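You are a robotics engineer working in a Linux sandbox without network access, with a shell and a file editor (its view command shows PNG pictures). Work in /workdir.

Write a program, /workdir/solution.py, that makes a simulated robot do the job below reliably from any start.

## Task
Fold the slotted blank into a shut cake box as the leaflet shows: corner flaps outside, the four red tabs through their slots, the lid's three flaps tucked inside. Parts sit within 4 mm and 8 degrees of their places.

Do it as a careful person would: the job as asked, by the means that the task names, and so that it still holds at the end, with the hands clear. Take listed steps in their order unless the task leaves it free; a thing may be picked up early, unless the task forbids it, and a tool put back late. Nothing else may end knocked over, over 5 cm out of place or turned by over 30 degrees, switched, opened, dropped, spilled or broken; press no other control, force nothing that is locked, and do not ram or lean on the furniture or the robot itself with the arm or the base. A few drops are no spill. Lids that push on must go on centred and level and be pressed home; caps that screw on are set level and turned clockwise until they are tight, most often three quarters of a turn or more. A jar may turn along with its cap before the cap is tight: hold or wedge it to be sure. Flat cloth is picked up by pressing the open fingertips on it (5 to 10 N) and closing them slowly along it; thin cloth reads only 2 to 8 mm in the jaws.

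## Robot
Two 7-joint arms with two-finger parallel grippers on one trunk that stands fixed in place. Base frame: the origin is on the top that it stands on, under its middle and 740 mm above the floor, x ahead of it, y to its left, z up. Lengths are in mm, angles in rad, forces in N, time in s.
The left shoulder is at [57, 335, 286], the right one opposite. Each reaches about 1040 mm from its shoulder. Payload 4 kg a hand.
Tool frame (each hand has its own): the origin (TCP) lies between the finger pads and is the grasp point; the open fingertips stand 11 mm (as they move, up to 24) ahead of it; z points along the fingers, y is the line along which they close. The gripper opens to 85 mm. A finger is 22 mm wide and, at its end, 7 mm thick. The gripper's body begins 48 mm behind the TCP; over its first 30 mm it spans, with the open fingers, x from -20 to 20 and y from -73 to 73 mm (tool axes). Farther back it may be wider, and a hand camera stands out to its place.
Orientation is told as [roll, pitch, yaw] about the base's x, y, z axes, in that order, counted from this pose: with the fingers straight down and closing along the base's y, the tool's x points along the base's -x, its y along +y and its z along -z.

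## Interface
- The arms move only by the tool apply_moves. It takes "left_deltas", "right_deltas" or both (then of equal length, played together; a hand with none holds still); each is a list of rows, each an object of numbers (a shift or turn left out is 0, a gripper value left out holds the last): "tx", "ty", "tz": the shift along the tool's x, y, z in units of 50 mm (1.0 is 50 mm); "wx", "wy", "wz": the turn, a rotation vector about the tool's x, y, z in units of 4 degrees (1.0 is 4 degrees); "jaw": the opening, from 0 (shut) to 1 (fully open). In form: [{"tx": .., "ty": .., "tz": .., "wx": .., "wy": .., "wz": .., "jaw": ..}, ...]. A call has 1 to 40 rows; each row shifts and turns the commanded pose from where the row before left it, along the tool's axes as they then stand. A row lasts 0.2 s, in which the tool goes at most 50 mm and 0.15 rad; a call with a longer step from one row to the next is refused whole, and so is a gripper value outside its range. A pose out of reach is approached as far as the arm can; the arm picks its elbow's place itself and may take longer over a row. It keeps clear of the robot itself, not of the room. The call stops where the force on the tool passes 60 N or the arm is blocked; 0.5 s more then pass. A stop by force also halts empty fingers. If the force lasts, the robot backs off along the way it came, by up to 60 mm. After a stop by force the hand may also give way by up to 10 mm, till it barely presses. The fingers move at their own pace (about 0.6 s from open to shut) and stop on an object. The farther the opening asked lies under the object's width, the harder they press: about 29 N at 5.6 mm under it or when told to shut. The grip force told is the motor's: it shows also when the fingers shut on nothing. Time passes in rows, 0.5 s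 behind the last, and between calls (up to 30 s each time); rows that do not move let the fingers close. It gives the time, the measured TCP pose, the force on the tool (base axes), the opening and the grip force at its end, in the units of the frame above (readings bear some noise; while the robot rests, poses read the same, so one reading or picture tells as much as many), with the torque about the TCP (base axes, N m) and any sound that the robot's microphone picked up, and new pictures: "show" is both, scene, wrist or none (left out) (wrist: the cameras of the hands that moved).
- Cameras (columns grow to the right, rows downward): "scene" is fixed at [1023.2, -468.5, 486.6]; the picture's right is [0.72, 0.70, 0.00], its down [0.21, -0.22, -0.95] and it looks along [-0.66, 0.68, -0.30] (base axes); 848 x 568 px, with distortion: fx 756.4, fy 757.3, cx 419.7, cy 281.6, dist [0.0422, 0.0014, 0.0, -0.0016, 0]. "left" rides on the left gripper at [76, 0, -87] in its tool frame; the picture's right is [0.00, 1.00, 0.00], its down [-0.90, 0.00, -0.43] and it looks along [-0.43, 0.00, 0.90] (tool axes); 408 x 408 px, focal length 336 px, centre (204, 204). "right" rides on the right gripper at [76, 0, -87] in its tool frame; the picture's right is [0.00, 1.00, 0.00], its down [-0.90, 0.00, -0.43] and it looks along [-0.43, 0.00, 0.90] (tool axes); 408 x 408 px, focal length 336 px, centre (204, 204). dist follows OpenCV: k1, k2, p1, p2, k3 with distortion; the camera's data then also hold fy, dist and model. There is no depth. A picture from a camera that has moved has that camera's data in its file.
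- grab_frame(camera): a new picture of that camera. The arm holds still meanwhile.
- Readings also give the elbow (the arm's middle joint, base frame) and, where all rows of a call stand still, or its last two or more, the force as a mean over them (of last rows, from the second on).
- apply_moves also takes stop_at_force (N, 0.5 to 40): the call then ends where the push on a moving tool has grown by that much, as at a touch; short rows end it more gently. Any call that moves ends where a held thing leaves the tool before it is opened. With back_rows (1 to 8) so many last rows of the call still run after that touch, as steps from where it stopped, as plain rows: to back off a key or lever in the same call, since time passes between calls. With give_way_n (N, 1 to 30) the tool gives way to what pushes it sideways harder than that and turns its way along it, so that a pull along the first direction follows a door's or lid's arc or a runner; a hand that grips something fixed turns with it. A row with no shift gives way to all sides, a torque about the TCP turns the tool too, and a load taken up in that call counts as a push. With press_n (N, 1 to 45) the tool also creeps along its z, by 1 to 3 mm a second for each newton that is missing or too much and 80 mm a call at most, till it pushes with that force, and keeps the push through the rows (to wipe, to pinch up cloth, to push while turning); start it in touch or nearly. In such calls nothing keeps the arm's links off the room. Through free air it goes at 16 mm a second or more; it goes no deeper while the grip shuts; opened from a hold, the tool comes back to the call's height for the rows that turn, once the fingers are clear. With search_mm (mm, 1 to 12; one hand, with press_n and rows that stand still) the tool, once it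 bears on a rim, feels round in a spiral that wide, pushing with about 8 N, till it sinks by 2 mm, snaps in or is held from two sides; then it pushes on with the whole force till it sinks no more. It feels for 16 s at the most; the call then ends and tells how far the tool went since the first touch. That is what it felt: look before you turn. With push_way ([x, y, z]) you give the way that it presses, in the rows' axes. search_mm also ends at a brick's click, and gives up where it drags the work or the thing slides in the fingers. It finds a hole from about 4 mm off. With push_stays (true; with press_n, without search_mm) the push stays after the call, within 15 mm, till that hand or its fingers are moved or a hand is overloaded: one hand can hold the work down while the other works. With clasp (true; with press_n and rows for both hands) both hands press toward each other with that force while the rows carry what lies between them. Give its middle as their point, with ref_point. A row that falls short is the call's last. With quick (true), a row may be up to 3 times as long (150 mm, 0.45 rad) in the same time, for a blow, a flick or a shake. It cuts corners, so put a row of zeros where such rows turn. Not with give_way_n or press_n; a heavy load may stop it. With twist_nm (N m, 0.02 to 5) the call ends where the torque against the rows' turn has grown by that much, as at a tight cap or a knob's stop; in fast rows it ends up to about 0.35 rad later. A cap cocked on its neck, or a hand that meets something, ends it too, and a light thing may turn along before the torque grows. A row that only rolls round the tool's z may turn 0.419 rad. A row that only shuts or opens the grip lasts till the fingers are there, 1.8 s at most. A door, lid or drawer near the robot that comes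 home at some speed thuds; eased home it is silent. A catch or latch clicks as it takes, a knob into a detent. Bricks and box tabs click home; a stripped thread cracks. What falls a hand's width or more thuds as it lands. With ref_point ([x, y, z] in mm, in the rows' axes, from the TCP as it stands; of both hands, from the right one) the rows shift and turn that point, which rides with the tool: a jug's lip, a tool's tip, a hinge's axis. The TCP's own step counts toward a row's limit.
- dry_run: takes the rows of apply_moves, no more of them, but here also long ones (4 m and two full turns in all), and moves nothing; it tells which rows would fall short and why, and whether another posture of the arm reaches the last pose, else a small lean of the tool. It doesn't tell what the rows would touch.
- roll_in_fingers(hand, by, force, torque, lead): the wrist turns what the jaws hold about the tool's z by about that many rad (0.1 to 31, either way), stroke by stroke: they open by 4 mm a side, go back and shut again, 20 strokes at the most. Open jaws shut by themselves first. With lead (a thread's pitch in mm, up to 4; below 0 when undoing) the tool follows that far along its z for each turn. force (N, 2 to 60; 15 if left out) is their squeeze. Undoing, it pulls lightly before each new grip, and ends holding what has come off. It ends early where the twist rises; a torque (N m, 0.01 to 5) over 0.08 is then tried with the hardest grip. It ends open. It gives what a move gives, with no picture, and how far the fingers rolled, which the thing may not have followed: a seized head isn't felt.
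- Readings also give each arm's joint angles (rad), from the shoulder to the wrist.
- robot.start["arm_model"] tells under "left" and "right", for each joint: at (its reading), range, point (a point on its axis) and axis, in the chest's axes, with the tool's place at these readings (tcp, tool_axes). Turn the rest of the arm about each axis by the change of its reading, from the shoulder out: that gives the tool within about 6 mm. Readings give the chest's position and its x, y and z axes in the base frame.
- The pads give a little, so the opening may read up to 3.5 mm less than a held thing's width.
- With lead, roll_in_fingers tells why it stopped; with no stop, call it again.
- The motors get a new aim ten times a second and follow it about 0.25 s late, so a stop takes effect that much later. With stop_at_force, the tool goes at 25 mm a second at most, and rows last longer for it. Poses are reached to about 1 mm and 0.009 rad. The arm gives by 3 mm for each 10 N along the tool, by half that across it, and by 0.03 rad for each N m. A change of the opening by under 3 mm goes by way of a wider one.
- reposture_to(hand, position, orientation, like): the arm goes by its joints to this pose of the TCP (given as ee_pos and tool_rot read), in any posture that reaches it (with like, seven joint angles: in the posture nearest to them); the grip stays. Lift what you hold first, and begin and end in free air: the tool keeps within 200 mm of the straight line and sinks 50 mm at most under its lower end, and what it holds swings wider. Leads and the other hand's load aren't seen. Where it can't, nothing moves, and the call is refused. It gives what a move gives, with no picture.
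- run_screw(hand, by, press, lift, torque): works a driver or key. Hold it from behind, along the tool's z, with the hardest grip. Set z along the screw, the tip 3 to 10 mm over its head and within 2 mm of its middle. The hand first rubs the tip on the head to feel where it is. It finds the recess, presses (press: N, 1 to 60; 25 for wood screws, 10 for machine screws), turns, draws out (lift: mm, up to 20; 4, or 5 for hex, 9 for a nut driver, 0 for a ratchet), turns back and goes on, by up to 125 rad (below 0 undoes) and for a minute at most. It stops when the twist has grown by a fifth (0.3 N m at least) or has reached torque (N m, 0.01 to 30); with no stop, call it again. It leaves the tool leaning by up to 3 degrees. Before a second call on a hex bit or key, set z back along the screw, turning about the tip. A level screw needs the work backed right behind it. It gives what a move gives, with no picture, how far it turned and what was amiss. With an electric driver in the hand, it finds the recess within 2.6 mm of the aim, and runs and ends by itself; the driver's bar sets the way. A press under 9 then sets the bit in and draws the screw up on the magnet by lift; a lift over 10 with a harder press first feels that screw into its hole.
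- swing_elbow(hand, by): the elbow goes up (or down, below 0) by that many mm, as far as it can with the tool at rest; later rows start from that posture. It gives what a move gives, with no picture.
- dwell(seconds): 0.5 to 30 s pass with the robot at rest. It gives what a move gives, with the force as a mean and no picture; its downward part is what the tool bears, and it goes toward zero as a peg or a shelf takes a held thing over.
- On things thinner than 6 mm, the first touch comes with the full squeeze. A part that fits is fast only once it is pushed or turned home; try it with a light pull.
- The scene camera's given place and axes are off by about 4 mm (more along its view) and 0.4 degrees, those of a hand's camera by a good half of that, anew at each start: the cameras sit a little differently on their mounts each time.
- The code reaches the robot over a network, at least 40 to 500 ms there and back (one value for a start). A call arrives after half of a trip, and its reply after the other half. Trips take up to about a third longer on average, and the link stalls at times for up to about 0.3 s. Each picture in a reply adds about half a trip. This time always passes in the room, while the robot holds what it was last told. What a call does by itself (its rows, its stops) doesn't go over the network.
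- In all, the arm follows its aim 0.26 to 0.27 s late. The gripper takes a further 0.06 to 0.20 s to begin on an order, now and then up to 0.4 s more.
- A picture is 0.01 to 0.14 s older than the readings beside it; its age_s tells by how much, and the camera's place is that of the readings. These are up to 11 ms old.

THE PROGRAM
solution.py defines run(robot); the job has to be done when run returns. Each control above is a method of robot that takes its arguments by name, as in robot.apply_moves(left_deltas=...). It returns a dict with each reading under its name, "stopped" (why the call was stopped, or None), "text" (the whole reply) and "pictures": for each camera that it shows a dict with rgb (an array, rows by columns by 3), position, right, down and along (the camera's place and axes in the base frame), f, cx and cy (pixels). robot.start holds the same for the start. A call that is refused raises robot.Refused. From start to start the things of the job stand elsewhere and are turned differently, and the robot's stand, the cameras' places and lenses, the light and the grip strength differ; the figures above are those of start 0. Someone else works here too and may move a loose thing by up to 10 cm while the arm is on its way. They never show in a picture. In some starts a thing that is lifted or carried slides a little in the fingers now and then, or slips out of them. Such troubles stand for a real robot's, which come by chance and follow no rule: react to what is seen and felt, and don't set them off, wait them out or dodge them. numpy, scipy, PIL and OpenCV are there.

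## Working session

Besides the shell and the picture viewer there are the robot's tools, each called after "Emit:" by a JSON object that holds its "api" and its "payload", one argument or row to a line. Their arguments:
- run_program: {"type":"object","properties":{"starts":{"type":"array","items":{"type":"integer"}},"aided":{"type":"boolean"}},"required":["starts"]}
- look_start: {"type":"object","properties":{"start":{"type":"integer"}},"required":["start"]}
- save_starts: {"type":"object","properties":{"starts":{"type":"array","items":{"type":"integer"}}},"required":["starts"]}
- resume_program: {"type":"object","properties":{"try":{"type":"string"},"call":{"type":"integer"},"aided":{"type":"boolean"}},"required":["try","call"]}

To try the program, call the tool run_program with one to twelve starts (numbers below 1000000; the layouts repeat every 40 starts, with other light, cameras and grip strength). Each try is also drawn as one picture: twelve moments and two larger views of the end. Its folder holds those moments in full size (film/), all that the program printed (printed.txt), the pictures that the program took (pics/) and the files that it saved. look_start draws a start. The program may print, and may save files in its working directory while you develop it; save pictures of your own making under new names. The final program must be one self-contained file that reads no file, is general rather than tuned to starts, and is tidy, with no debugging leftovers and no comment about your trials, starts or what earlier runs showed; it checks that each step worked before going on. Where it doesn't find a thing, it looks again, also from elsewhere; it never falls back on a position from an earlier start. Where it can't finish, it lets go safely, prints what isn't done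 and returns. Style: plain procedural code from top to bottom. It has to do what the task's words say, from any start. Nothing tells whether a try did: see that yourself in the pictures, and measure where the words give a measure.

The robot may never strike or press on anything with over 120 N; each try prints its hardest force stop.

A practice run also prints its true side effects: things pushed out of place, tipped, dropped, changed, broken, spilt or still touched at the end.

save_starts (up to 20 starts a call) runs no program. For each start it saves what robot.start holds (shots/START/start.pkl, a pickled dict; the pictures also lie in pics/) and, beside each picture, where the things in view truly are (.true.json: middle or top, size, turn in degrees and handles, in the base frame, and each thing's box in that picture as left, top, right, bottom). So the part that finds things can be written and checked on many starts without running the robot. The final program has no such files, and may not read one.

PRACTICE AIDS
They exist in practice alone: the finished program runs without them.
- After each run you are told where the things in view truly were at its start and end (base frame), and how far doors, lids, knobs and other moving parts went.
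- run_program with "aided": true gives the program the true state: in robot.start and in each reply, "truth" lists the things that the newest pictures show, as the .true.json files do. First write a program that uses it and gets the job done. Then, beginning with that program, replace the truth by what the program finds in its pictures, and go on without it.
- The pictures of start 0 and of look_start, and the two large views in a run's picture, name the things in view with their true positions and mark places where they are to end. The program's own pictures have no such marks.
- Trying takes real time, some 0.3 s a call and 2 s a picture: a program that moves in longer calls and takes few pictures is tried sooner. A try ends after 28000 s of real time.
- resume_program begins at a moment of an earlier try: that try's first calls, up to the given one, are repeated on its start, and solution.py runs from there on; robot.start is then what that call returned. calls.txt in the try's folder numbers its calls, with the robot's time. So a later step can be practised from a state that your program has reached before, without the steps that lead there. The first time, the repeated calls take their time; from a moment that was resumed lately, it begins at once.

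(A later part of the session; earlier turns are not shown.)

```bash
cd /workdir/src; cat d_move.py e_ways.py
```

```text
# ---------------------------------------------------------------- moving

FAST, STEADY, SLOW = 45.0, 12.0, 4.0
TIGHTEST = -0.09
ELBOW_SLACK = 35.0
ARM = {hand: {} for hand in HANDS}
BOX = {'place': None, 'shape': dict(FLAT), 'pushed home': {}, 'time': 0}


def take_readings(reply):
    BOX['time'] = reply['time']
    for hand in HANDS:
        axes = Rotation.from_euler('xyz', reply[f'{hand}_tool_rot']).as_matrix() @ TOOL_DOWN
        ARM[hand].update(measured=pose(reply[f'{hand}_ee_pos'], axes), joints=np.array(reply[f'{hand}_joint angles']),
                         elbow=np.array(reply[f'{hand}_elbow']), force=np.array(reply[f'{hand}_wrist_force']),
                         gap=reply[f'{hand}_opening'])
    return reply


def standing_balls(hand):
    return arm_balls(hand, ARM[hand]['measured'], ARM[hand]['elbow'], ARM[hand]['opening'])


def play(robot, hand, path, **options):
    """Runs a path of (tool pose, opening, mm a row) steps and returns the robot's last reply."""
    arm, rows = ARM[hand], []
    for goal, opening, pace in path:
        for tool in between(arm['tool'], goal, pace, min(0.14, pace / 90)):
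            step = np.linalg.inv(arm['tool']) @ tool
            values = np.r_[step[:3, 3] / 50, Rotation.from_matrix(step[:3, :3]).as_rotvec(degrees=True) / 4]
            rows.append(dict(zip(('tx', 'ty', 'tz', 'wx', 'wy', 'wz'), values.tolist())))
            if opening != arm['opening']:
                rows[-1]['jaw'] = opening / FULLY_OPEN
            arm.update(tool=tool, opening=opening)
    for first in range(0, len(rows), 40):
        reply = take_readings(robot.apply_moves(**{f'{hand}_deltas': rows[first:first + 40]}, **options))
        note_heard(reply)
        if reply['stopped'] or 'out of reach' in reply['text']:
            arm.update(tool=arm['measured'], opening=arm['gap'])
            raise RuntimeError(f"the {hand} hand was stopped: {reply['stopped'] or 'out of reach'}")
    return reply


def settle(robot, hand):
    """Lets a hand in the air come to rest and returns its picture. Takes over its pose if it is astray."""
    arm = ARM[hand]
    reply = play(robot, hand, [(arm['tool'], arm['opening'], SLOW)] * 2, show='wrist')
    distance, angle = apart(arm['tool'], arm['measured'])
    if distance > 2.2 or angle > 0.015:
        note('resync', (arm['measured'] - arm['tool'])[:3, 3].round(1), '%.3f' % angle)
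        arm['tool'] = arm['measured']
    return reply['pictures'][hand]


def trace(hand, joints, start, path, other=None, dots=None):
    """Follows a path as the arm would. Returns the least room on the way, and the last joint angles."""
    tools, elbows, rooms = [start], [forward(hand, joints)[1]], [joint_room(joints)]
    for goal, _, _ in path:
        for tool in between(tools[-1], goal, 22, 0.09):
            before, joints = joints, joint_step(hand, joint_step(hand, joints, tool), tool)
            rooms.append(joint_room(joints))
            if np.abs(joints - before).max() > 0.6 or rooms[-1] < min(-0.5, rooms[-2]):
                return -1, joints
            tools.append(tool)
            elbows.append(forward(hand, joints)[1])
    opening = max(step[1] for step in path)
    balls = arm_balls(hand, np.array(tools), np.array(elbows), opening)
    rooms = np.minimum(np.maximum(rooms, 0.2 * np.array(rooms)), air_room(hand, balls))
    if other is not None:
        rooms = np.minimum(rooms, (gap_between(balls, other) - 2) / 20)
    if dots is not None:
        rooms = np.minimum(rooms, (gap_to_dots(np.array(tools), opening, dots) - 6) / 15)
    # An arm that starts somewhere tight may leave, as long as it gets no tighter.
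    tight = np.argmax(rooms > 0)
    return (rooms[tight:] if rooms[:tight + 1].min() > rooms[0] - 0.1 else rooms).min(), joints


def lean_and_roll(tool):
    """Splits a tool's axes into a lean from the vertical (a rotation vector) and a roll in degrees."""
    axis = np.cross(Z, -tool[:3, 2])
    lean = unit(axis) * np.arctan2(np.linalg.norm(axis), -tool[2, 2])
    upright = Rotation.from_rotvec(-lean).as_matrix() @ tool[:3, :3] @ TOOL_DOWN
    return lean, np.degrees(np.arctan2(upright[1, 0], upright[0, 0]))


def routes(start, goal, opening):
    """Paths through the air between two poses, the shorter ones first."""
    (lean0, roll0), (lean1, roll1) = lean_and_roll(start), lean_and_roll(goal)
    short = wrap(roll1 - roll0)
    for rise, outward in ((0, 0), (70, 0), (70, 80), (160, 0), (0, 110), (160, 130), (240, 50), (100, -70)):
        for roll in (short, short - 360 * np.sign(short)):
            path = []
            for share in np.linspace(0, 1, 9)[1:]:
                bulge = np.sin(np.pi * share) ** 0.5 if share < 1 else 0
                position = start[:3, 3] + share * (goal[:3, 3] - start[:3, 3]) + bulge * (rise * Z + outward * X)
                lean = Rotation.from_rotvec(lean0 + share * (lean1 - lean0)).as_matrix()
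                path.append(pose(position, lean @ turn(Z, roll0 + share * roll) @ TOOL_DOWN))
            if not rise and not outward and apart(start, goal)[1] < 0.6 and roll == short:
                path = [goal]
            yield [(tool, opening, FAST) for tool in path]


def find_route(hand, start, joints, goal, opening, other, dots, least=0):
    """A clear path between two poses that ends in the usual posture (or None), and the joint angles there."""
    wanted, best = elbow_up(hand, goal)[0], (least, None, None)
    for path in routes(start, goal, opening):
        room, reached = trace(hand, joints, start, path, other, dots)
        off = reached - wanted
        if room > best[0] and abs(off[4] + off[6]) < 2 and abs(reached[4]) < 2.6 and abs(off[0]) < 1.3:
            best = room, path, reached
            if room > 0:
                break
    return best[1:]


def route_from_here(hand, goal, opening):
    dots = None if BOX['place'] is None else moved(on_table(BOX['place']), card_dots(BOX['shape']))
    return find_route(hand, ARM[hand]['tool'], ARM[hand]['joints'], goal, opening, standing_balls(OTHER[hand]), dots, TIGHTEST)[0]


def with_elbow_raised(hand, joints, tool):
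    """The joint angles to expect from raising the elbow, which ends a little short of its highest place."""
    highest = elbow_up(hand, tool)[1]
    for _ in range(50):
        _, elbow, jacobian = forward(hand, joints)
        if np.linalg.norm(elbow - highest) < ELBOW_SLACK:
            break
        idle = 0.04 * np.linalg.svd(jacobian)[2][-1]
        joints = joint_step(hand, max(joints + idle, joints - idle, key=lambda near: forward(hand, near)[1][2]), tool)
    return joints


def raise_elbow(robot, hand):
    highest = elbow_up(hand, ARM[hand]['tool'])[1]
    if np.linalg.norm(ARM[hand]['elbow'] - highest) > ELBOW_SLACK:
        take_readings(robot.swing_elbow(hand=hand, by=float(highest[2] - ARM[hand]['elbow'][2] + 5)))


def reposture(robot, hand, tool):
    angles = Rotation.from_matrix(tool[:3, :3] @ TOOL_DOWN).as_euler('xyz')
    take_readings(robot.reposture_to(hand=hand, position=tool[:3, 3].tolist(), orientation=angles.tolist(),
                                     like=elbow_up(hand, tool)[0].tolist()))
    ARM[hand]['tool'] = tool if apart(tool, ARM[hand]['measured'])[0] < 5 else ARM[hand]['measured']
    note('reposture', hand, (ARM[hand]['joints'] - elbow_up(hand, tool)[0]).round(2))


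def park(robot, hand):
    """Takes a hand up and out of the way, into the usual posture."""
    arm = ARM[hand]
    if apart(arm['tool'], PARK[hand])[0] > 8:
        path = route_from_here(hand, PARK[hand], arm['opening'])
        if path is None:
            raise_elbow(robot, hand)
            path = route_from_here(hand, PARK[hand], arm['opening'])
        lifted = pose(max(0, 260 - arm['tool'][2, 3]) * Z) @ arm['tool']
        play(robot, hand, path or [(lifted, arm['opening'], FAST)])
    off = np.abs(arm['joints'] - elbow_up(hand, PARK[hand])[0]).max()
    if off > 1.2 or apart(arm['tool'], PARK[hand])[0] > 8:
        reposture(robot, hand, PARK[hand])
    elif off > 0.25:
        raise_elbow(robot, hand)


def travel(robot, hand, path):
    """Takes a hand through the air to the start of a path, in a posture that can follow the rest of it."""
    goal, opening, _ = path[0]
    route = route_from_here(hand, goal, opening)
    if route is None:
        raise RuntimeError(f'no clear way for the {hand} hand')
    play(robot, hand, route)
    other = standing_balls(OTHER[hand])
    best = trace(hand, with_elbow_raised(hand, ARM[hand]['joints'], goal), goal, path[1:], other)[0]
    if trace(hand, ARM[hand]['joints'], goal, path[1:], other)[0] < min(0.4, best - 0.02):
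        raise_elbow(robot, hand)
    if trace(hand, ARM[hand]['joints'], goal, path[1:], other)[0] < TIGHTEST:
        raise RuntimeError(f'the {hand} arm has too little room')


# ---------------------------------------------------------------- ways to touch the card
#
# A way is one manner of doing a stroke, in the blank's frame: its path from a pose in the air,
# and its score. A job lists the ways for the hand that works and for the hand that holds.

FLOOR_PUSH, ROOF_PUSH, RIM_PUSH, HOME_PUSH = 22, 16, 12, 8


def make_way(path, leave, keys, shapes, touched, cost, press=None):
    """Scores a path by how clear its key steps stay of the card, which then has these shapes."""
    tools = np.array([path[index][0] for index in keys])
    others = [name for name in PANELS if name not in touched]
    gap = min(min(gap_to_dots(tool, path[index][1], shape_dots(shape, others)),
                  gap_to_dots(tool, path[index][1], shape_dots(shape, touched), False))
              for index, tool, shape in zip(keys, tools, shapes))
    opening = max(step[1] for step in path)
    over_table = (hand_balls(tools, opening)[:, 4:, 2] - HAND_BALLS[4:, 3]).min()
    return {'path': path, 'leave': leave, 'keys': np.array([path[0][0], *tools]), 'opening': opening,
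            'room': min((gap - 2.5) / 4, (over_table - 2) / 6), 'cost': cost, 'press': press}


KNOWN_DOTS = {}


def shape_dots(shape, names):
    key = (tuple(shape.values()), tuple(names))
    if key not in KNOWN_DOTS:
        if len(KNOWN_DOTS) > 400:
            KNOWN_DOTS.clear()
        KNOWN_DOTS[key] = card_dots(shape, names)
    return KNOWN_DOTS[key]


def entry(tool, opening):
    """The steps that bring the fingers to a pose along their own line, from the air."""
    return [(drawn_back(tool, 100), opening, FAST), (drawn_back(tool, 22), opening, FAST), (tool, opening, 7.0)]


def leaning(out, along, back, aside, flip):
    """Tool axes with a finger's narrow side toward a crease, the wrist leaning back from it and aside."""
    back, aside = np.radians([back, aside])
    up = (Z * np.cos(back) + out * np.sin(back)) * np.cos(aside) + along * np.sin(aside)
    return axes_from(-up, flip * (out * np.cos(back) - Z * np.sin(back)))


def pushing(axes, lead, frame, at, length, depth, squeeze):
    """The shut hand against a panel's outer face, its tip this far past the panel's free edge."""
    along, out, inner, start = frame[:3].T
    up, corners = -axes[:, 2], finger_corners(axes)
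    edge = start + at * along + length * out - inner
    if up @ inner > 0:
        tip = edge - depth * up - (11 - squeeze) * lead
    else:
        aside = up @ along
        tip = edge - depth * (aside * along + np.sqrt(1 - aside ** 2) * out) - 11 * lead
        tip -= inner * (((tip + corners - edge) @ inner).max() - squeeze)
    return tool_at(tip + up * max(0, 0.5 - (tip + corners)[:, 2].min()) / up[2], axes)


def fold_arc(shape, panel, axes, lead, at, length, goal, depths, squeeze):
    """Tool poses that carry a panel from where it is to a goal angle, with the angle at each."""
    first = shape[panel]
    angles = np.linspace(first, goal, int(abs(goal - first) / 6) + 2)
    return angles, [pushing(axes, lead, panel_frames({**shape, panel: angle})[panel], at, length,
                            np.interp(angle, [45, 85], depths), np.interp(angle, [25, 50, goal - 15, goal], squeeze))
                    for angle in angles]


def lifting(angles, arc, lead, pace):
    """The steps that bring the fingers against a panel's edge, let them bite, and follow an arc."""
    path = entry(pose(-9 * unit(lead * [1, 1, 0])) @ arc[0], 0) + [(arc[0], 0, 2.0)] * 3
    return path + [(tool, 0, pace * np.interp(angle, [25, 50], [0.4, 1])) for angle, tool in zip(angles[1:], arc[1:])]


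def fold_ways(shape, panel, spots, length, goal, rest, depths, backs, asides=(-32, -16, 0, 16, 32),
              squeeze=(2, 0, 0, 0), touched=(), linger=12, press=None):
    """Ways to fold a panel that lies on the table over to a goal angle and let it spring back to rest."""
    along, out = panel_frames({**shape, panel: 0})[panel][:3, :2].T
    ways = []
    for at, back, aside, flip in itertools.product(spots, backs, asides, (1, -1)):
        axes = leaning(out, along, back, aside, flip)
        lead = -flip * axes[:, 0]
        angles, arc = fold_arc(shape, panel, axes, lead, at, length, goal, depths, squeeze)
        path = lifting(angles, arc, lead, np.clip(length / 8, 2, 8)) + [(arc[-1], 0, SLOW)] * linger
        home = [tool for angle, tool in zip(angles, arc) if angle > rest - 14][::-2][1:] or [arc[-1]]
        away = pose(-5 * lead) @ home[-1]
        leave = [(tool, 0, STEADY) for tool in home] + [(away, 0, STEADY)] * 2 + [(drawn_back(away, 100), 0, FAST)]
        keys = np.linspace(0, len(arc) - 1, 5).astype(int)
        ways.append(make_way(path, leave, keys + 5, [{**shape, panel: angles[key]} for key in keys], [panel, *touched],
                             0.004 * (abs(back - backs[0]) + abs(aside) / 2), press))
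        note_way(ways, at, back, aside, flip)
    return ways


def tab_ways(shape, corner):
    """Ways to wipe a tab over on to its corner flap with a level sweep of the fingertips."""
    tab, flap, end = f'{corner} tab', f'{corner} corner flap', corner.split()[0]
    root = moved(panel_frames(shape)[tab], [[19.8, 0, 0]])[0]
    out, ways = np.sign(root[0]) * X, []
    for back, aside, flip in itertools.product((0, -10), (-32, -16, 0, 16, 32), (1, -1)):
        axes = leaning(out, Y, back, aside, flip)
        corners = finger_corners(axes)
        lowest = corners[np.argmin(corners[:, 2] + 0.01 * corners @ out)]
        shift = np.array([(corners @ out).min() * out[0], lowest[1] * min(1, abs(aside) / 30), lowest[2]])
        sweep = [(17, root[2] - 0.5), (-1, root[2] - 0.5), (-6, root[2] * 0.4 + 3.5), (-12, 4.0), (-1, 24)]
        tools = [tool_at(root * [1, 1, 0] + reach * out + height * Z - shift, axes) for reach, height in sweep]
        path = entry(tools[0], 0) + [(tool, 0, 3.0) for tool in tools[1:4]]
        leave = [(tools[4], 0, 7.0), (drawn_back(tools[4], 90), 0, FAST)]
        ways.append(make_way(path, leave, [2, 5], [shape] * 2, [tab, flap, f'{end} wall'], 0.004 * (abs(back) + abs(aside) / 2)))
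        note_way(ways, back, aside, flip)
    return ways


def wrap_ways(shape, side):
    """Ways to stand the front wall up and roll its corner flap round with the jaws astride the corner."""
    sign, flap, opening = SIDES[side], f'front {side} corner flap', 30
    touched = ['front wall', flap, f'front {side} tab', f'{side} wall']
    upright, ways = {**shape, 'front wall': 90}, []
    for back, aside, flip in itertools.product((0, 10, 20), (0, 12, 24, 34), (1, -1)):
        axes = leaning(-Y, sign * X, back, aside, flip)
        angles, arc = fold_arc(shape, 'front wall', axes, -flip * axes[:, 0], 51 * sign, 66, 90, (7, 16), (2, 0, 0, 0))
        path = lifting(angles, arc, Y, 8.0)
        raised = len(path) - 1
        for roll in (0, 0, 10, 20, 30, 38, 44, 49, 53, 53):
            rolled = turn(Z, roll * sign) @ axes
            corners = finger_corners(rolled, opening).reshape(2, 4, 3)
            on_wall, on_flap = corners if rolled[0, 1] * sign < 0 else corners[::-1]
            anchor = np.array([51 * sign, -61, 50]) - on_wall[np.argmax(on_wall @ [0.001 * sign, 1, 0.0005])]
            anchor[0] += sign * max(0, 68.5 - ((anchor + on_flap)[:, 0] * sign).min()) * (roll > 30)
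            path.append((tool_at(anchor, rolled, opening), opening, 4.0))
        wrapped = len(path) - 1
        away = pose([14 * sign, -14, 0]) @ path[-1][0]
        leave = [(away, opening, STEADY), (drawn_back(away, 90), opening, FAST)]
        ways.append(make_way(path, leave, [5, (5 + raised) // 2, raised + 1, wrapped],
                             [shape, {**shape, 'front wall': angles[(len(angles) - 1) // 2]}, upright, {**upright, flap: 90}],
                             touched, 0.004 * (abs(back) + abs(aside - 18) / 2), -HOME_PUSH * sign * X))
        note_way(ways, back, aside, flip)
    return ways


def face_arc(axes, frames, spots):
    """Tool poses that keep the tip's leading corner on these spots of a turning panel's outer face."""
    corners = finger_corners(axes)
    reach = corners @ frames[0][:3, 2]
    leading = corners[reach > reach.max() - 0.1].mean(0)
    return [tool_at(moved(frame, [[*spot, -1]])[0] - leading - frame[:3, 2] * ((corners - leading) @ frame[:3, 2]).max(), axes)
            for frame, spot in zip(frames, spots)]


def flap_ways(shape, corner):
    """Ways to push the corner flap of a standing wall home with a fingertip."""
    flap, (end, side), ways = f'{corner} corner flap', corner.split(), []
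    shapes = [{**shape, flap: angle} for angle in np.linspace(min(shape[flap], 80), 98, 8)]
    frames, out = [panel_frames(step)[flap] for step in shapes], SIDES[side] * X
    for back, aside, flip in itertools.product((25, 15, 35), (-32, -16, 0, 16, 32), (1, -1)):
        arc = face_arc(leaning(out, Y, back, aside, flip), frames, [(30, 24)] * len(frames))
        path = entry(pose(-9 * frames[0][:3, 2]) @ arc[0], 0) + [(tool, 0, 3.0) for tool in arc]
        away = pose(12 * out) @ arc[-1]
        ways.append(make_way(path, [(away, 0, STEADY), (drawn_back(away, 100), 0, FAST)], [2, 3, 9],
                             [shape, shapes[0], {**shape, flap: 90}], [flap, f'{corner} tab', f'{end} wall', f'{side} wall'],
                             0.004 * (abs(back - 25) + abs(aside) / 2), -HOME_PUSH * out))
        note_way(ways, back, aside, flip)
    return ways


def tipping_ways(shape):
    """Ways to tip the tray over on to its back wall with a fingertip, which then stays to hold it down."""
    shapes = [{**shape, 'tipped': angle, 'back wall': angle} for angle in np.linspace(0, 90, 19)]
    frames, keys, ways = [panel_frames(step)['front wall'] for step in shapes], [0, 6, 12, 18], []
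    for at, back, aside, flip in itertools.product((-35, 35), (20, 10, 32), (-32, -16, 0, 16, 32), (1, -1)):
        arc = face_arc(leaning(-Y, X, back, aside, flip), frames, [(at, 50)] * len(frames))
        path = entry(pose(-8 * Y) @ arc[0], 0) + [(pose(1.0 * Y) @ arc[0], 0, 2.5)] * 3
        path += [(tool, 0, 7.0) for tool in arc[1:]] + [(pose(-3 * Z) @ arc[-1], 0, 2.0)]
        leave = [(pose(12 * Z) @ arc[-1], 0, SLOW), (drawn_back(arc[-1], 100), 0, FAST)]
        ways.append(make_way(path, leave, np.add(keys, 5), [shapes[key] for key in keys], ['front wall'],
                             0.004 * (abs(back - 20) + abs(aside) / 2), -ROOF_PUSH * Z))
        note_way(ways, at, back, aside, flip)
    return ways


def lid_ways(shape):
    """Ways to stroke the standing lid shut. The path ends where the other hand has to make room."""
    shapes = [{**shape, 'lid': angle} for angle in np.r_[np.linspace(min(shape['lid'], 60), 72, 9), 77, 81, 85, 88, 91, 93]]
    frames, keys, ways = [panel_frames(step)['lid'] for step in shapes], [0, 4, 11], []
    for at, back, aside, flip in itertools.product((0, -25, 25), (25, 15, 35), (-32, -16, 0, 16, 32), (1, -1)):
        arc = face_arc(leaning(Y, X, back, aside, flip), frames, [(at, 100)] * len(frames))
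        path = entry(pose(12 * Y) @ arc[0], 0) + [(tool, 0, 7.0) for tool in arc[:9]] + [(tool, 0, 3.0) for tool in arc[9:12]]
        leave = [(tool, 0, 3.0) for tool in arc[12:] + arc[-1:] * 3]
        leave += [(pose(8 * Z) @ arc[-1], 0, SLOW), (drawn_back(arc[-1], 100), 0, FAST)]
        ways.append(make_way(path, leave, np.add(keys, 3), [shapes[key] for key in keys], ['lid', 'tuck flap'],
                             0.004 * (abs(back - 25) + abs(aside) / 2 + abs(at))))
        note_way(ways, at, back, aside, flip)
    return ways


def rim_ways(shape):
    """Ways to hold the tray down by its front wall's rim, leaning away from the lid."""
    ways = []
    for at, back, aside, flip in itertools.product((-38, 38), (20, 13, 28), (-24, -12, 0, 12, 24), (1, -1)):
        axes = leaning(-Y, X, back, aside, flip)
        tool = tool_at(np.array([at, -54.5 - finger_corners(axes)[:, 1].max(), 63 + 7 * np.sin(np.radians(abs(aside)))]), axes)
        path = entry(pose(7 * Z) @ tool, 0) + [(tool, 0, 3.0)]
        ways.append(make_way(path, [(pose(14 * Z) @ tool, 0, 7.0), path[0]], [0, 1, 3], [shape, shape, {**shape, 'lid': 84}], ['front wall', 'lid', 'tuck flap'],
                             0.004 * (abs(back - 20) + abs(aside)), -RIM_PUSH * Z))
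        note_way(ways, at, back, aside, flip)
    return ways


PRESS_AXES = [turn(Z, toward) @ turn(Y, lean) @ turn(Z, roll) @ TOOL_DOWN
              for lean in (0, 18, 36) for toward in range(0, 360, 45) for roll in range(0, 360, 90) if lean or toward < 90]
DRAG_AXES = [turn(Z, toward) @ turn(Y, lean) @ turn(Z, roll) @ TOOL_DOWN
             for lean in (0, 24) for toward in range(0, 360, 90) for roll in (0, 180) if lean or not roll]


def press_ways(shapes, panel, spots, cost=0.0, force=FLOOR_PUSH, choices=PRESS_AXES):
    """Ways to hold the blank down by pressing the shut fingertips on these spots of a level panel."""
    others = np.vstack([shape_dots(shape, [name for name in PANELS if name != panel]) for shape in shapes])
    others = np.unique(others[others[:, 2] > spots[0][2] + 2].round(), axis=0)
    ways = []
    for axes in choices:
        corners = finger_corners(axes)
        lowest = corners[corners[:, 2] < corners[:, 2].min() + 0.1].mean(0)
        tools = np.array([tool_at(spot - lowest - 4 * Z, axes) for spot in spots])
        for tool, gap in zip(tools, gap_to_dots(tools, 0, np.vstack([others, -999 * Z]))):
            path = entry(pose(6 * Z) @ tool, 0) + [(tool, 0, 3.0)]
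            ways.append({'path': path, 'leave': [(pose(14 * Z) @ tool, 0, 7.0), path[0]], 'keys': np.array([path[0][0], tool]),
                         'opening': 0, 'room': (gap - 4) / 6, 'cost': cost + 0.2 * np.arccos(-axes[2, 2]), 'press': -force * Z})
            note_way(ways, panel, (tool[:3, 3] + 24 * axes[:, 2]).round(), axes[:, 2].round(1))
    return ways


def pinch_ways(shape, panel, spots, leans, motion=None):
    """Ways to pinch a standing panel and to go on through some (place, shape) steps with it."""
    ways, opening, motion = [], 26, motion or [((0, 0, 0), shape)]
    height, angle, cost = (66.3, 90, 0) if panel.endswith('wall') else (60, 96, 0.4)
    frames = [panel_frames({**step, panel: angle})[panel] for _, step in motion]
    touched = [panel] + [f'{end} {panel[:-5]} corner flap' for end in ('front', 'back') if panel.endswith('wall')]
    keys = sorted({0, len(motion) // 2, len(motion) - 1})
    for at, lean, flip in itertools.product(spots, leans, (1, -1)):
        axes = turn(Z, lean) @ axes_from(-Y, flip * X) * [1, np.linalg.det(frames[0]), 1]
        grip = tool_at(np.array([at, height - min(24, 40 * np.cos(np.radians(lean))), 0]), axes)
        steps = [(frames[key] @ grip, opening, SLOW) for key in [0] + keys]
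        way = make_way(steps, [], range(1, len(steps)), [motion[key][1] for key in keys], touched,
                       cost + 0.17 * max(np.arccos(-tool[2, 2]) for tool, _, _ in steps))
        tools = [on_table(place) @ frame @ grip for (place, _), frame in zip(motion, frames)]
        way['path'] = entry(tools[0], opening) + [(tools[0], 0, SLOW)] * 2 + [(tool, 0, 9.0) for tool in tools[1:]]
        way['leave'] = [(tools[-1], opening, SLOW)] * 2 + entry(tools[-1], opening)[1::-1]
        way['keys'] = np.array([way['path'][0][0]] + [way['leave'][-1][0]] * (len(keys) > 1) + [tools[key] for key in keys])
        ways.append(way)
        note_way(ways, panel, at, lean, flip)
    return ways
```

```bash
cd /workdir/src; cat f_jobs.py g_plan.py
```

```text
# ---------------------------------------------------------------- the jobs

BASE_SPOTS = [(x, y, 2) for x in (-32, 0, 32) for y in (-38, 0, 38)]
BACK_SPOTS = [(x, 100, 2) for x in (-40, 0, 40)]
LID_SPOTS = [(x, y, 2) for x in (-38, 0, 38) for y in (190, 226)]
ROOF_SPOTS = [(x, 88, 124) for x in (-45, 0, 45)]
BASE_RESTS = [(x, y, 0) for x in (-50, 50) for y in (-45, 45)]
BACK_RESTS = [(x, y, 0) for x in (-60, 60) for y in (45, 120)]
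LID_RESTS = BACK_RESTS + [(x, 240, 0) for x in (-60, 60)]


def thinned(dots, spacing):
    return dots[np.unique(np.rint(dots / spacing), axis=0, return_index=True)[1]]


def blend(shape, other, share):
    return {name: angle + share * (other[name] - angle) for name, angle in shape.items()}


def make_job(shape, changes, work, hold, rests, shift=(0, 0, 0)):
    """A job with its usable ways, the card's shape after it, and the gaps between its two hands."""
    after = {**shape, **changes}
    work, hold = ([way for way in ways if way['room'] > 0] for ways in (work, hold))
    dots = [moved(on_table(np.multiply(share, shift)), card_dots(blend(shape, after, share))) for share in (0, 0.3, 0.6, 1)]
    job = {'work': work, 'hold': hold, 'changes': changes, 'after': after, 'shift': shift, 'rests': np.array(rests, float),
           'dots': thinned(np.vstack(dots), 25)}
    if work and hold:
        holding = np.array([hand_balls(way['keys'][-1], way['path'][-1][1]) for way in hold], 'f4')
        job['pairs'] = np.array([(np.min([gap_between(holding, hand_balls(tool, way['opening']).astype('f4'))
                                          for tool in way['keys']], 0) - 4) / 20 for way in work])
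    return job


def swept(shape, panel, goal):
    return [{**shape, panel: angle} for angle in np.linspace(shape[panel], goal, 5)]


def side_wall_job(shape, wall):
    work = fold_ways(shape, wall, (-38, 0, 38), 66.3, 173, 94, (9, 11), (0, 10, 20, -10), linger=12 + 25 * (shape[wall] > 70))
    shapes = swept(shape, wall, 173)
    hold = press_ways(shapes, 'base', BASE_SPOTS) + press_ways(shapes, 'back wall', BACK_SPOTS, 0.15)
    return make_job(shape, {wall: 93}, work, hold, BASE_RESTS + [(0, 100, 0)])


def tab_job(shape, tab):
    end, side, _ = tab.split()
    rests = BASE_RESTS + [(85 * SIDES[side], -80 if end == 'front' else 80, 0)]
    return make_job(shape, {tab: 83}, tab_ways(shape, f'{end} {side}'), press_ways([shape], 'base', BASE_SPOTS), rests)


def loosen_flap_job(shape, flap):
    touched = [flap.replace('corner flap', 'tab'), 'back wall']
    work = fold_ways(shape, flap, (36,), 30, 100, 52, (6, 8), (0, -8, 6), touched=touched, linger=4)
    return make_job(shape, {flap: 52}, work, press_ways([shape], 'base', BASE_SPOTS), BASE_RESTS + BACK_RESTS)


def front_corner_job(shape, flap):
    side = flap.split()[1]
    if shape['front wall'] > 80 and shape[flap] > 40:
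        return push_home_job(shape, flap)
    hold = press_ways(swept(shape, 'front wall', 90), 'base', BASE_SPOTS)
    return make_job(shape, {'front wall': 90, flap: 90}, wrap_ways(shape, side), hold, BASE_RESTS)


def push_home_job(shape, flap):
    work = flap_ways(shape, flap.removesuffix(' corner flap'))
    if shape['tipped']:
        return make_job(shape, {flap: 90}, work, press_ways([shape], 'front wall', ROOF_SPOTS, 0, ROOF_PUSH), BACK_RESTS)
    return make_job(shape, {flap: 90}, work, press_ways([shape], 'base', BASE_SPOTS), BASE_RESTS)


def back_corner_job(shape, flap):
    """The tray is tipped on to its back wall, so that the table holds that wall square."""
    side, tipped = flap.split()[1], {**shape, 'tipped': 90, 'back wall': 90}
    if shape['back wall'] > 80 and not shape['tipped']:
        return push_home_job(shape, flap)
    work = fold_ways({**tipped, flap: min(shape[flap], 75)}, flap, (36,), 30, 90, 100, (10, 12), (32, 24, 42),
                     squeeze=(0, 0, 0, 4), touched=[f'back {side} tab', f'{side} wall', 'back wall'], linger=1,
                     press=-HOME_PUSH * SIDES[side] * X)
    if shape['tipped']:
        return make_job(shape, {flap: 90}, work, press_ways([shape], 'front wall', ROOF_SPOTS, 0, ROOF_PUSH), BACK_RESTS)
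    rests = LID_RESTS + [(0, -10, 0)]
    first = make_job(shape, {}, tipping_ways(shape), press_ways([tipped], 'lid', LID_SPOTS), rests)
    return {**make_job(shape, {'tipped': 90, 'back wall': 90, flap: 90}, work, first['work'], rests), 'first': first}


def lid_flap_job(shape, flap):
    if flap == 'tuck flap':
        work = fold_ways(shape, flap, (-35, 0, 35), 19, 164, 92, (5, 5), (0, -8))
    else:
        work = fold_ways(shape, flap, (62,), 60, 166, 92, (9, 14), (0, 10, 20, -10))
    shapes = swept(shape, flap, 166)
    hold = press_ways(shapes, 'lid', LID_SPOTS) + press_ways(shapes, 'front wall', ROOF_SPOTS, 0.2, ROOF_PUSH)
    return make_job(shape, {flap: 92 if flap == 'tuck flap' else 95}, work, hold, LID_RESTS)


def set_down_job(shape, swing):
    """The tray goes back on to its base, and may swing about the middle of its back crease meanwhile."""
    motion = [((*(61 * Y - turn(Z, share * swing) @ (61 * Y))[:2], share * swing), {**shape, 'tipped': 90 * (1 - share)})
              for share in np.linspace(0, 1, 13)]
    hold = [way for side in SIDES for way in pinch_ways(shape, f'{side} wall', (-15, 0, 15, 25), (15, 25, 35, 45), motion)]
    rests = np.vstack([moved(on_table(motion[-1][0]), BASE_RESTS), BACK_RESTS])
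    return make_job(shape, {'tipped': 0}, [], hold, rests, motion[-1][0])


def lid_job(shape, _):
    """The holding fingertip also guides the tuck flap in past the rim, and then makes room."""
    return {**make_job(shape, {'lid': 90}, lid_ways(shape), rim_ways(shape), BASE_RESTS), 'holder leaves first': True}


def next_step(shape, tired=()):
    """The first step of the leaflet that isn't done: what makes its jobs, and the parts that are left."""
    def under(names, angle):
        return [name for name in names if shape[name] < angle or name in tired]

    front, back = ([f'{end} {side} corner flap' for side in SIDES] for end in ('front', 'back'))
    walls_down, lid_down = shape['back wall'] < 80, shape['tipped'] or shape['back wall'] < 80
    steps = [(side_wall_job, under([f'{side} wall' for side in SIDES], 87) * (shape['front wall'] < 80)),
             (tab_job, under([flap.replace('corner flap', 'tab') for flap in front + back if shape[flap] < 25], 72)),
             (loosen_flap_job, under(back, 40) * walls_down),
             (front_corner_job, under(front, 78)),
             (back_corner_job, under(back, 78)),
             (lid_flap_job, (under(['left dust flap', 'right dust flap'], 91) + under(['tuck flap'], 80)) * bool(lid_down)),
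             (set_down_job, [0, -35, 35] * bool(shape['tipped'])),
             (lid_job, under(['lid'], 85))]
    return next(((make, parts) for make, parts in steps if parts), (None, []))
# ---------------------------------------------------------------- planning

DICE = np.random.default_rng(0)


def way_rooms(hand, ways, grounds):
    """The room that each way leaves this arm with the blank at each pose, and where its wrist is then."""
    tools = grounds[:, None, None] @ np.array([way['keys'] for way in ways])
    joints, elbows = elbow_up(hand, tools)
    rooms = joint_room(joints).min(-1)
    rooms[np.ptp(joints[..., 4] + joints[..., 6], axis=-1) > 3.5] = -1
    usable = rooms > 0
    balls = arm_balls(hand, tools[usable], elbows[usable], max(way['opening'] for way in ways))
    rooms[usable] = np.minimum(rooms[usable], air_room(hand, balls).min(-1))
    return np.minimum(rooms, [way['room'] for way in ways]), tools[:, :, -1, :3, 3] - WRIST_TO_TCP * tools[:, :, -1, :3, 2]


def worth(rooms):
    return np.where(rooms > 0, np.sqrt(np.clip(rooms, 0, 1)) + 0.5, -1)


def score_tables(job, grounds):
    """For each pose of the blank, scores by working hand, working way and holding way."""
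    work, hold = job['work'], job['hold']
    costs = np.array([way['cost'] for way in work] or [0])[:, None] + ([way['cost'] for way in hold] or [0])
    works = {hand: way_rooms(hand, work, grounds) for hand in HANDS if work}
    holds = {hand: way_rooms(hand, hold, grounds) for hand in HANDS if hold}
    firsts = 'first' in job and score_tables(job['first'], grounds)
    for index, card in enumerate(card_room(job['dots'], job['rests'], grounds)):
        tables = []
        for worker in HANDS:
            rooms = np.full(costs.shape, card)
            if work:
                rooms = np.minimum(rooms, works[worker][0][index][:, None])
            if hold:
                rooms = np.minimum(rooms, holds[OTHER[worker]][0][index])
            if work and hold:
                spread = works[worker][1][index][:, None] - holds[OTHER[worker]][1][index]
                uncrossed = (-SIDES[worker] * spread[..., 1] + 0.4 * np.abs(spread[..., 0]) - 60) / 80
                rooms = np.minimum.reduce([rooms, job['pairs'], uncrossed])
            tables.append(worth(rooms) - costs)
        yield np.minimum(tables, next(firsts).max(2)[::-1, None] if firsts else np.inf)


def place_scores(job, places):
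    """The best score that a job can have with the blank at each of these places."""
    grounds = on_table(places)
    scores = np.full(len(places), -1.0)
    usable = np.flatnonzero(card_room(job['dots'], job['rests'], grounds) > 0) if job['work'] or job['hold'] else []
    for first in range(0, len(usable), 40):
        chunk = usable[first:first + 40]
        scores[chunk] = [table.max() for table in score_tables(job, grounds[chunk])]
    return scores


def placed(path, ground):
    return [(ground @ tool, opening, pace) for tool, opening, pace in path]


def try_way(hand, way, ground, dots, other=None):
    """Follows a way from the parking place and back. Returns the arm's balls at its end, or None."""
    path, leave = placed(way['path'], ground), placed(way['leave'], ground)
    start, opening, _ = path[0]
    if trace(hand, elbow_up(hand, start)[0], start, path[1:] + leave, other)[0] <= 0:
        return None
    route, arrived = find_route(hand, ARM[hand]['tool'], ARM[hand]['joints'], start, opening, other, dots)
    for joints in (arrived, with_elbow_raised(hand, arrived, start)) if route else ():
        room, joints = trace(hand, joints, start, path[1:], other)
        balls = arm_balls(hand, path[-1][0], forward(hand, joints)[1], path[-1][1])
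        if room > 0 and leave:
            room, joints = trace(hand, joints, path[-1][0], leave)
        if room > 0 and find_route(hand, (path + leave)[-1][0], joints, PARK[hand], way['opening'], other, None)[0]:
            return balls
    return None


def plan_job(job, place, whim=0.0, only=None):
    """The best choice of hands and ways that survives being followed, or None. A whim varies the choice."""
    if not job['work'] and not job['hold']:
        return None
    ground, dots = on_table(place), moved(on_table(place), job['dots'])
    scores = next(score_tables(job, ground[None]))
    scores += (scores > 0) * whim * (DICE.random((2, scores.shape[1], 1)) + DICE.random((2, 1, scores.shape[2])))
    if only:
        scores, scores[only] = np.full(scores.shape, -1.0), scores[only]
    for _ in range(25):
        hand, work, hold = np.unravel_index(np.argmax(scores), scores.shape)
        if scores[hand, work, hold] <= 0:
            break
        worker = HANDS[hand]
        working, holding = (ways[index] if ways else None for ways, index in ((job['work'], work), (job['hold'], hold)))
        held = holding and try_way(OTHER[worker], holding, ground, dots)
        first = 'first' in job and held is not None and plan_job(job['first'], place, whim, (1 - hand, hold))
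        if holding and held is None or first is None:
            scores[hand, :, hold] = -1
        elif working and try_way(worker, working, ground, dots, held) is None:
            scores[hand, work] -= 0.05 if try_way(worker, working, ground, dots) is not None else 2
            scores[hand, :, hold] -= 0.05
            scores[hand, work, hold] = -1
        else:
            return {'worker': worker, 'work': working, 'hold': holding, 'steady': first and first['hold'],
                    'score': scores[hand, work, hold]}
    return None


# ---------------------------------------------------------------- choosing a better place for the blank

PLACE_STEP = np.array([25.0, 25.0, 15.0])
NEW_GRIP = 40.0


def carry_ways(shape):
    """Ways to pinch the blank, which can turn it too, and ways to drag it under a fingertip."""
    pinches, drags = [], []
    for side in SIDES:
        if shape[f'{side} wall'] > 78:
            pinches += pinch_ways(shape, f'{side} wall', (-20, 15), (25, 42) if shape['tipped'] else (-36, -18, 0, 18, 36))
        if shape[f'{side} dust flap'] > 78 and shape['tipped']:
            pinches += pinch_ways(shape, f'{side} dust flap', (62,), (-30, -10, 10))
    if shape['back wall'] == shape['tipped']:
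        drags += press_ways([shape], 'lid', [(0, 160, 2), (0, 225, 2)], 0.3, FLOOR_PUSH, DRAG_AXES)
    if not shape['tipped']:
        drags += press_ways([shape], 'base', [(0, -35, 2), (0, 35, 2)], 0.2, FLOOR_PUSH, DRAG_AXES)
    return [{**way, 'turns': ways is pinches} for ways in (pinches, drags) for way in ways if way['room'] > 0]


def carry_costs(tolls, turns, start):
    """The least cost of bringing the blank from the start to each place, by grip, and with the hands off."""
    held, loose = np.full(tolls.shape, np.inf, 'f4'), np.full(tolls.shape[1:], np.inf, 'f4')
    loose[start] = 0
    while True:
        near = ndimage.minimum_filter(held, (1, 3, 3, 1), mode='nearest')
        near[turns] = ndimage.minimum_filter(near[turns], (1, 1, 1, 3), mode='nearest')
        better = np.minimum(near, loose + NEW_GRIP) + tolls
        if not (better < held).any():
            return held, loose
        held, loose = better, np.minimum(loose, better.min(0))


def carry_legs(held, loose, turns, start, goal):
    """The cheapest grips, each with its cells, that lead from the start to the goal."""
    legs, cell = [], goal
    while cell != start:
        grip, cells = int(np.argmin(held[(slice(None), *cell)])), [cell]
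        while True:
            steps = itertools.product((0, -1, 1), (0, -1, 1), (0, -1, 1) if turns[grip] else (0,))
            around = [tuple(np.clip(np.add(cell, step), 0, np.array(loose.shape) - 1)) for step in steps]
            before = min(around, key=lambda near: held[grip][near])
            if loose[cell] + NEW_GRIP <= held[grip][before]:
                break
            cell = before
            cells.insert(0, cell)
        legs.insert(0, (grip, cells))
    return legs


def place_values(stages, places):
    """How much of the coming work can be done, and how easily, with the blank at each place."""
    values, going, weight = np.zeros(len(places)), np.ones(len(places), bool), 1.0
    for jobs in stages:
        scores = np.array([place_scores(job, places[going]) for job in jobs])
        values[going] += weight * (np.clip(scores, 0, 1.2) ** 2).sum(0) + 6 * (weight == 1) * scores.max(0).clip(0, 1.1) ** 2
        going[going], weight = (scores > 0.6).all(0), 0.8
        if not going.any():
            break
    return values


def carrying(way, places):
    """A way to take hold, extended to move the blank through some places, in the frame of the first."""
    shifts = np.linalg.inv(on_table(places[0])) @ on_table(places)
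    tool, opening, _ = way['path'][-1]
    path = [(shift @ tool, opening, STEADY if way['turns'] else SLOW) for shift in shifts[1:]]
    return {**way, 'leave': path + [path[-1]] * 2 + placed(way['leave'], shifts[-1])}


def plan_carry(shape, place, stages, shunned):
    """Grips that take the blank to a good place for the coming work: a list of (hand, way, places)."""
    low, high = np.minimum(-1, (np.array([60, -280]) - place[:2]) // 25), np.maximum(1, (np.array([430, 280]) - place[:2]) // 25)
    places = place + PLACE_STEP * np.moveaxis(np.mgrid[low[0]:high[0] + 1, low[1]:high[1] + 1, -12:13], 0, -1)
    start, dots = (int(-low[0]), int(-low[1]), 12), card_dots(shape)[::3]
    rests = np.array(BACK_RESTS if shape['tipped'] else BASE_RESTS + [(0, 100, 0)], float)
    card = card_room(dots, rests, on_table(places))
    card[(card <= 0) & (card > card[start] - 0.1)] = 0.01
    ways = carry_ways(shape)
    grips = list(itertools.product(HANDS, ways))
    turns = np.array([way['turns'] for _, way in grips])
    rooms = np.full((len(grips), *card.shape), -1.0, 'f4')
    cells = np.argwhere(card > 0) if turns.any() else np.argwhere((card > 0) & (places[..., 2] == place[2]))
    for chunk in np.array_split(cells, len(cells) // 300 + 1):
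        chunk = tuple(chunk.T)
        rooms[(slice(None), *chunk)] = np.hstack([way_rooms(hand, ways, on_table(places[chunk]))[0] for hand in HANDS]).T
    rooms = np.minimum(rooms, card)
    costs = np.array([way['cost'] + (0.3 if way['turns'] else 1.0) for _, way in grips])[:, None, None, None]
    tolls = np.where(rooms > 0, costs + 0.4 / rooms.clip(0.03, 1), np.inf).astype('f4')
    held, loose = carry_costs(tolls, turns, start)
    tried = np.any([np.abs((on_table(places) - on_table(spot)) @ [100, 0, 0, 1]).max(-1) < 12 for spot in shunned], 0)
    values, cells = np.zeros(card.shape), DICE.permutation(np.argwhere(np.isfinite(loose) & ~tried))
    for first in range(0, len(cells), 500):
        chunk = tuple(cells[first:first + 500].T)
        values[chunk] = place_values(stages, places[chunk])
        if values.max() > 7.5:
            break
    for _ in range(12):
        gains = np.where(values > 0, values - loose / NEW_GRIP, -np.inf)
        goal = np.unravel_index(np.argmax(gains), gains.shape)
        if not np.isfinite(gains[goal]):
            break
        if not any(plan_job(job, places[goal]) for job in stages[0]):
            values[goal] = 0
            continue
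        legs = []
        for grip, cells in carry_legs(held, loose, turns, start, goal):
            (hand, way), track = grips[grip], places[tuple(np.transpose(cells))]
            track[1:-1] = (track[:-2] + track[1:-1] + track[2:]) / 3
            if try_way(hand, carrying(way, track), on_table(track[0]), moved(on_table(track[0]), dots)) is None:
                tolls[grip] = np.inf
                held, loose = carry_costs(tolls, turns, start)
                break
            legs.append((hand, way, track))
        else:
            return legs
    raise RuntimeError('no place for the next fold can be reached')
```

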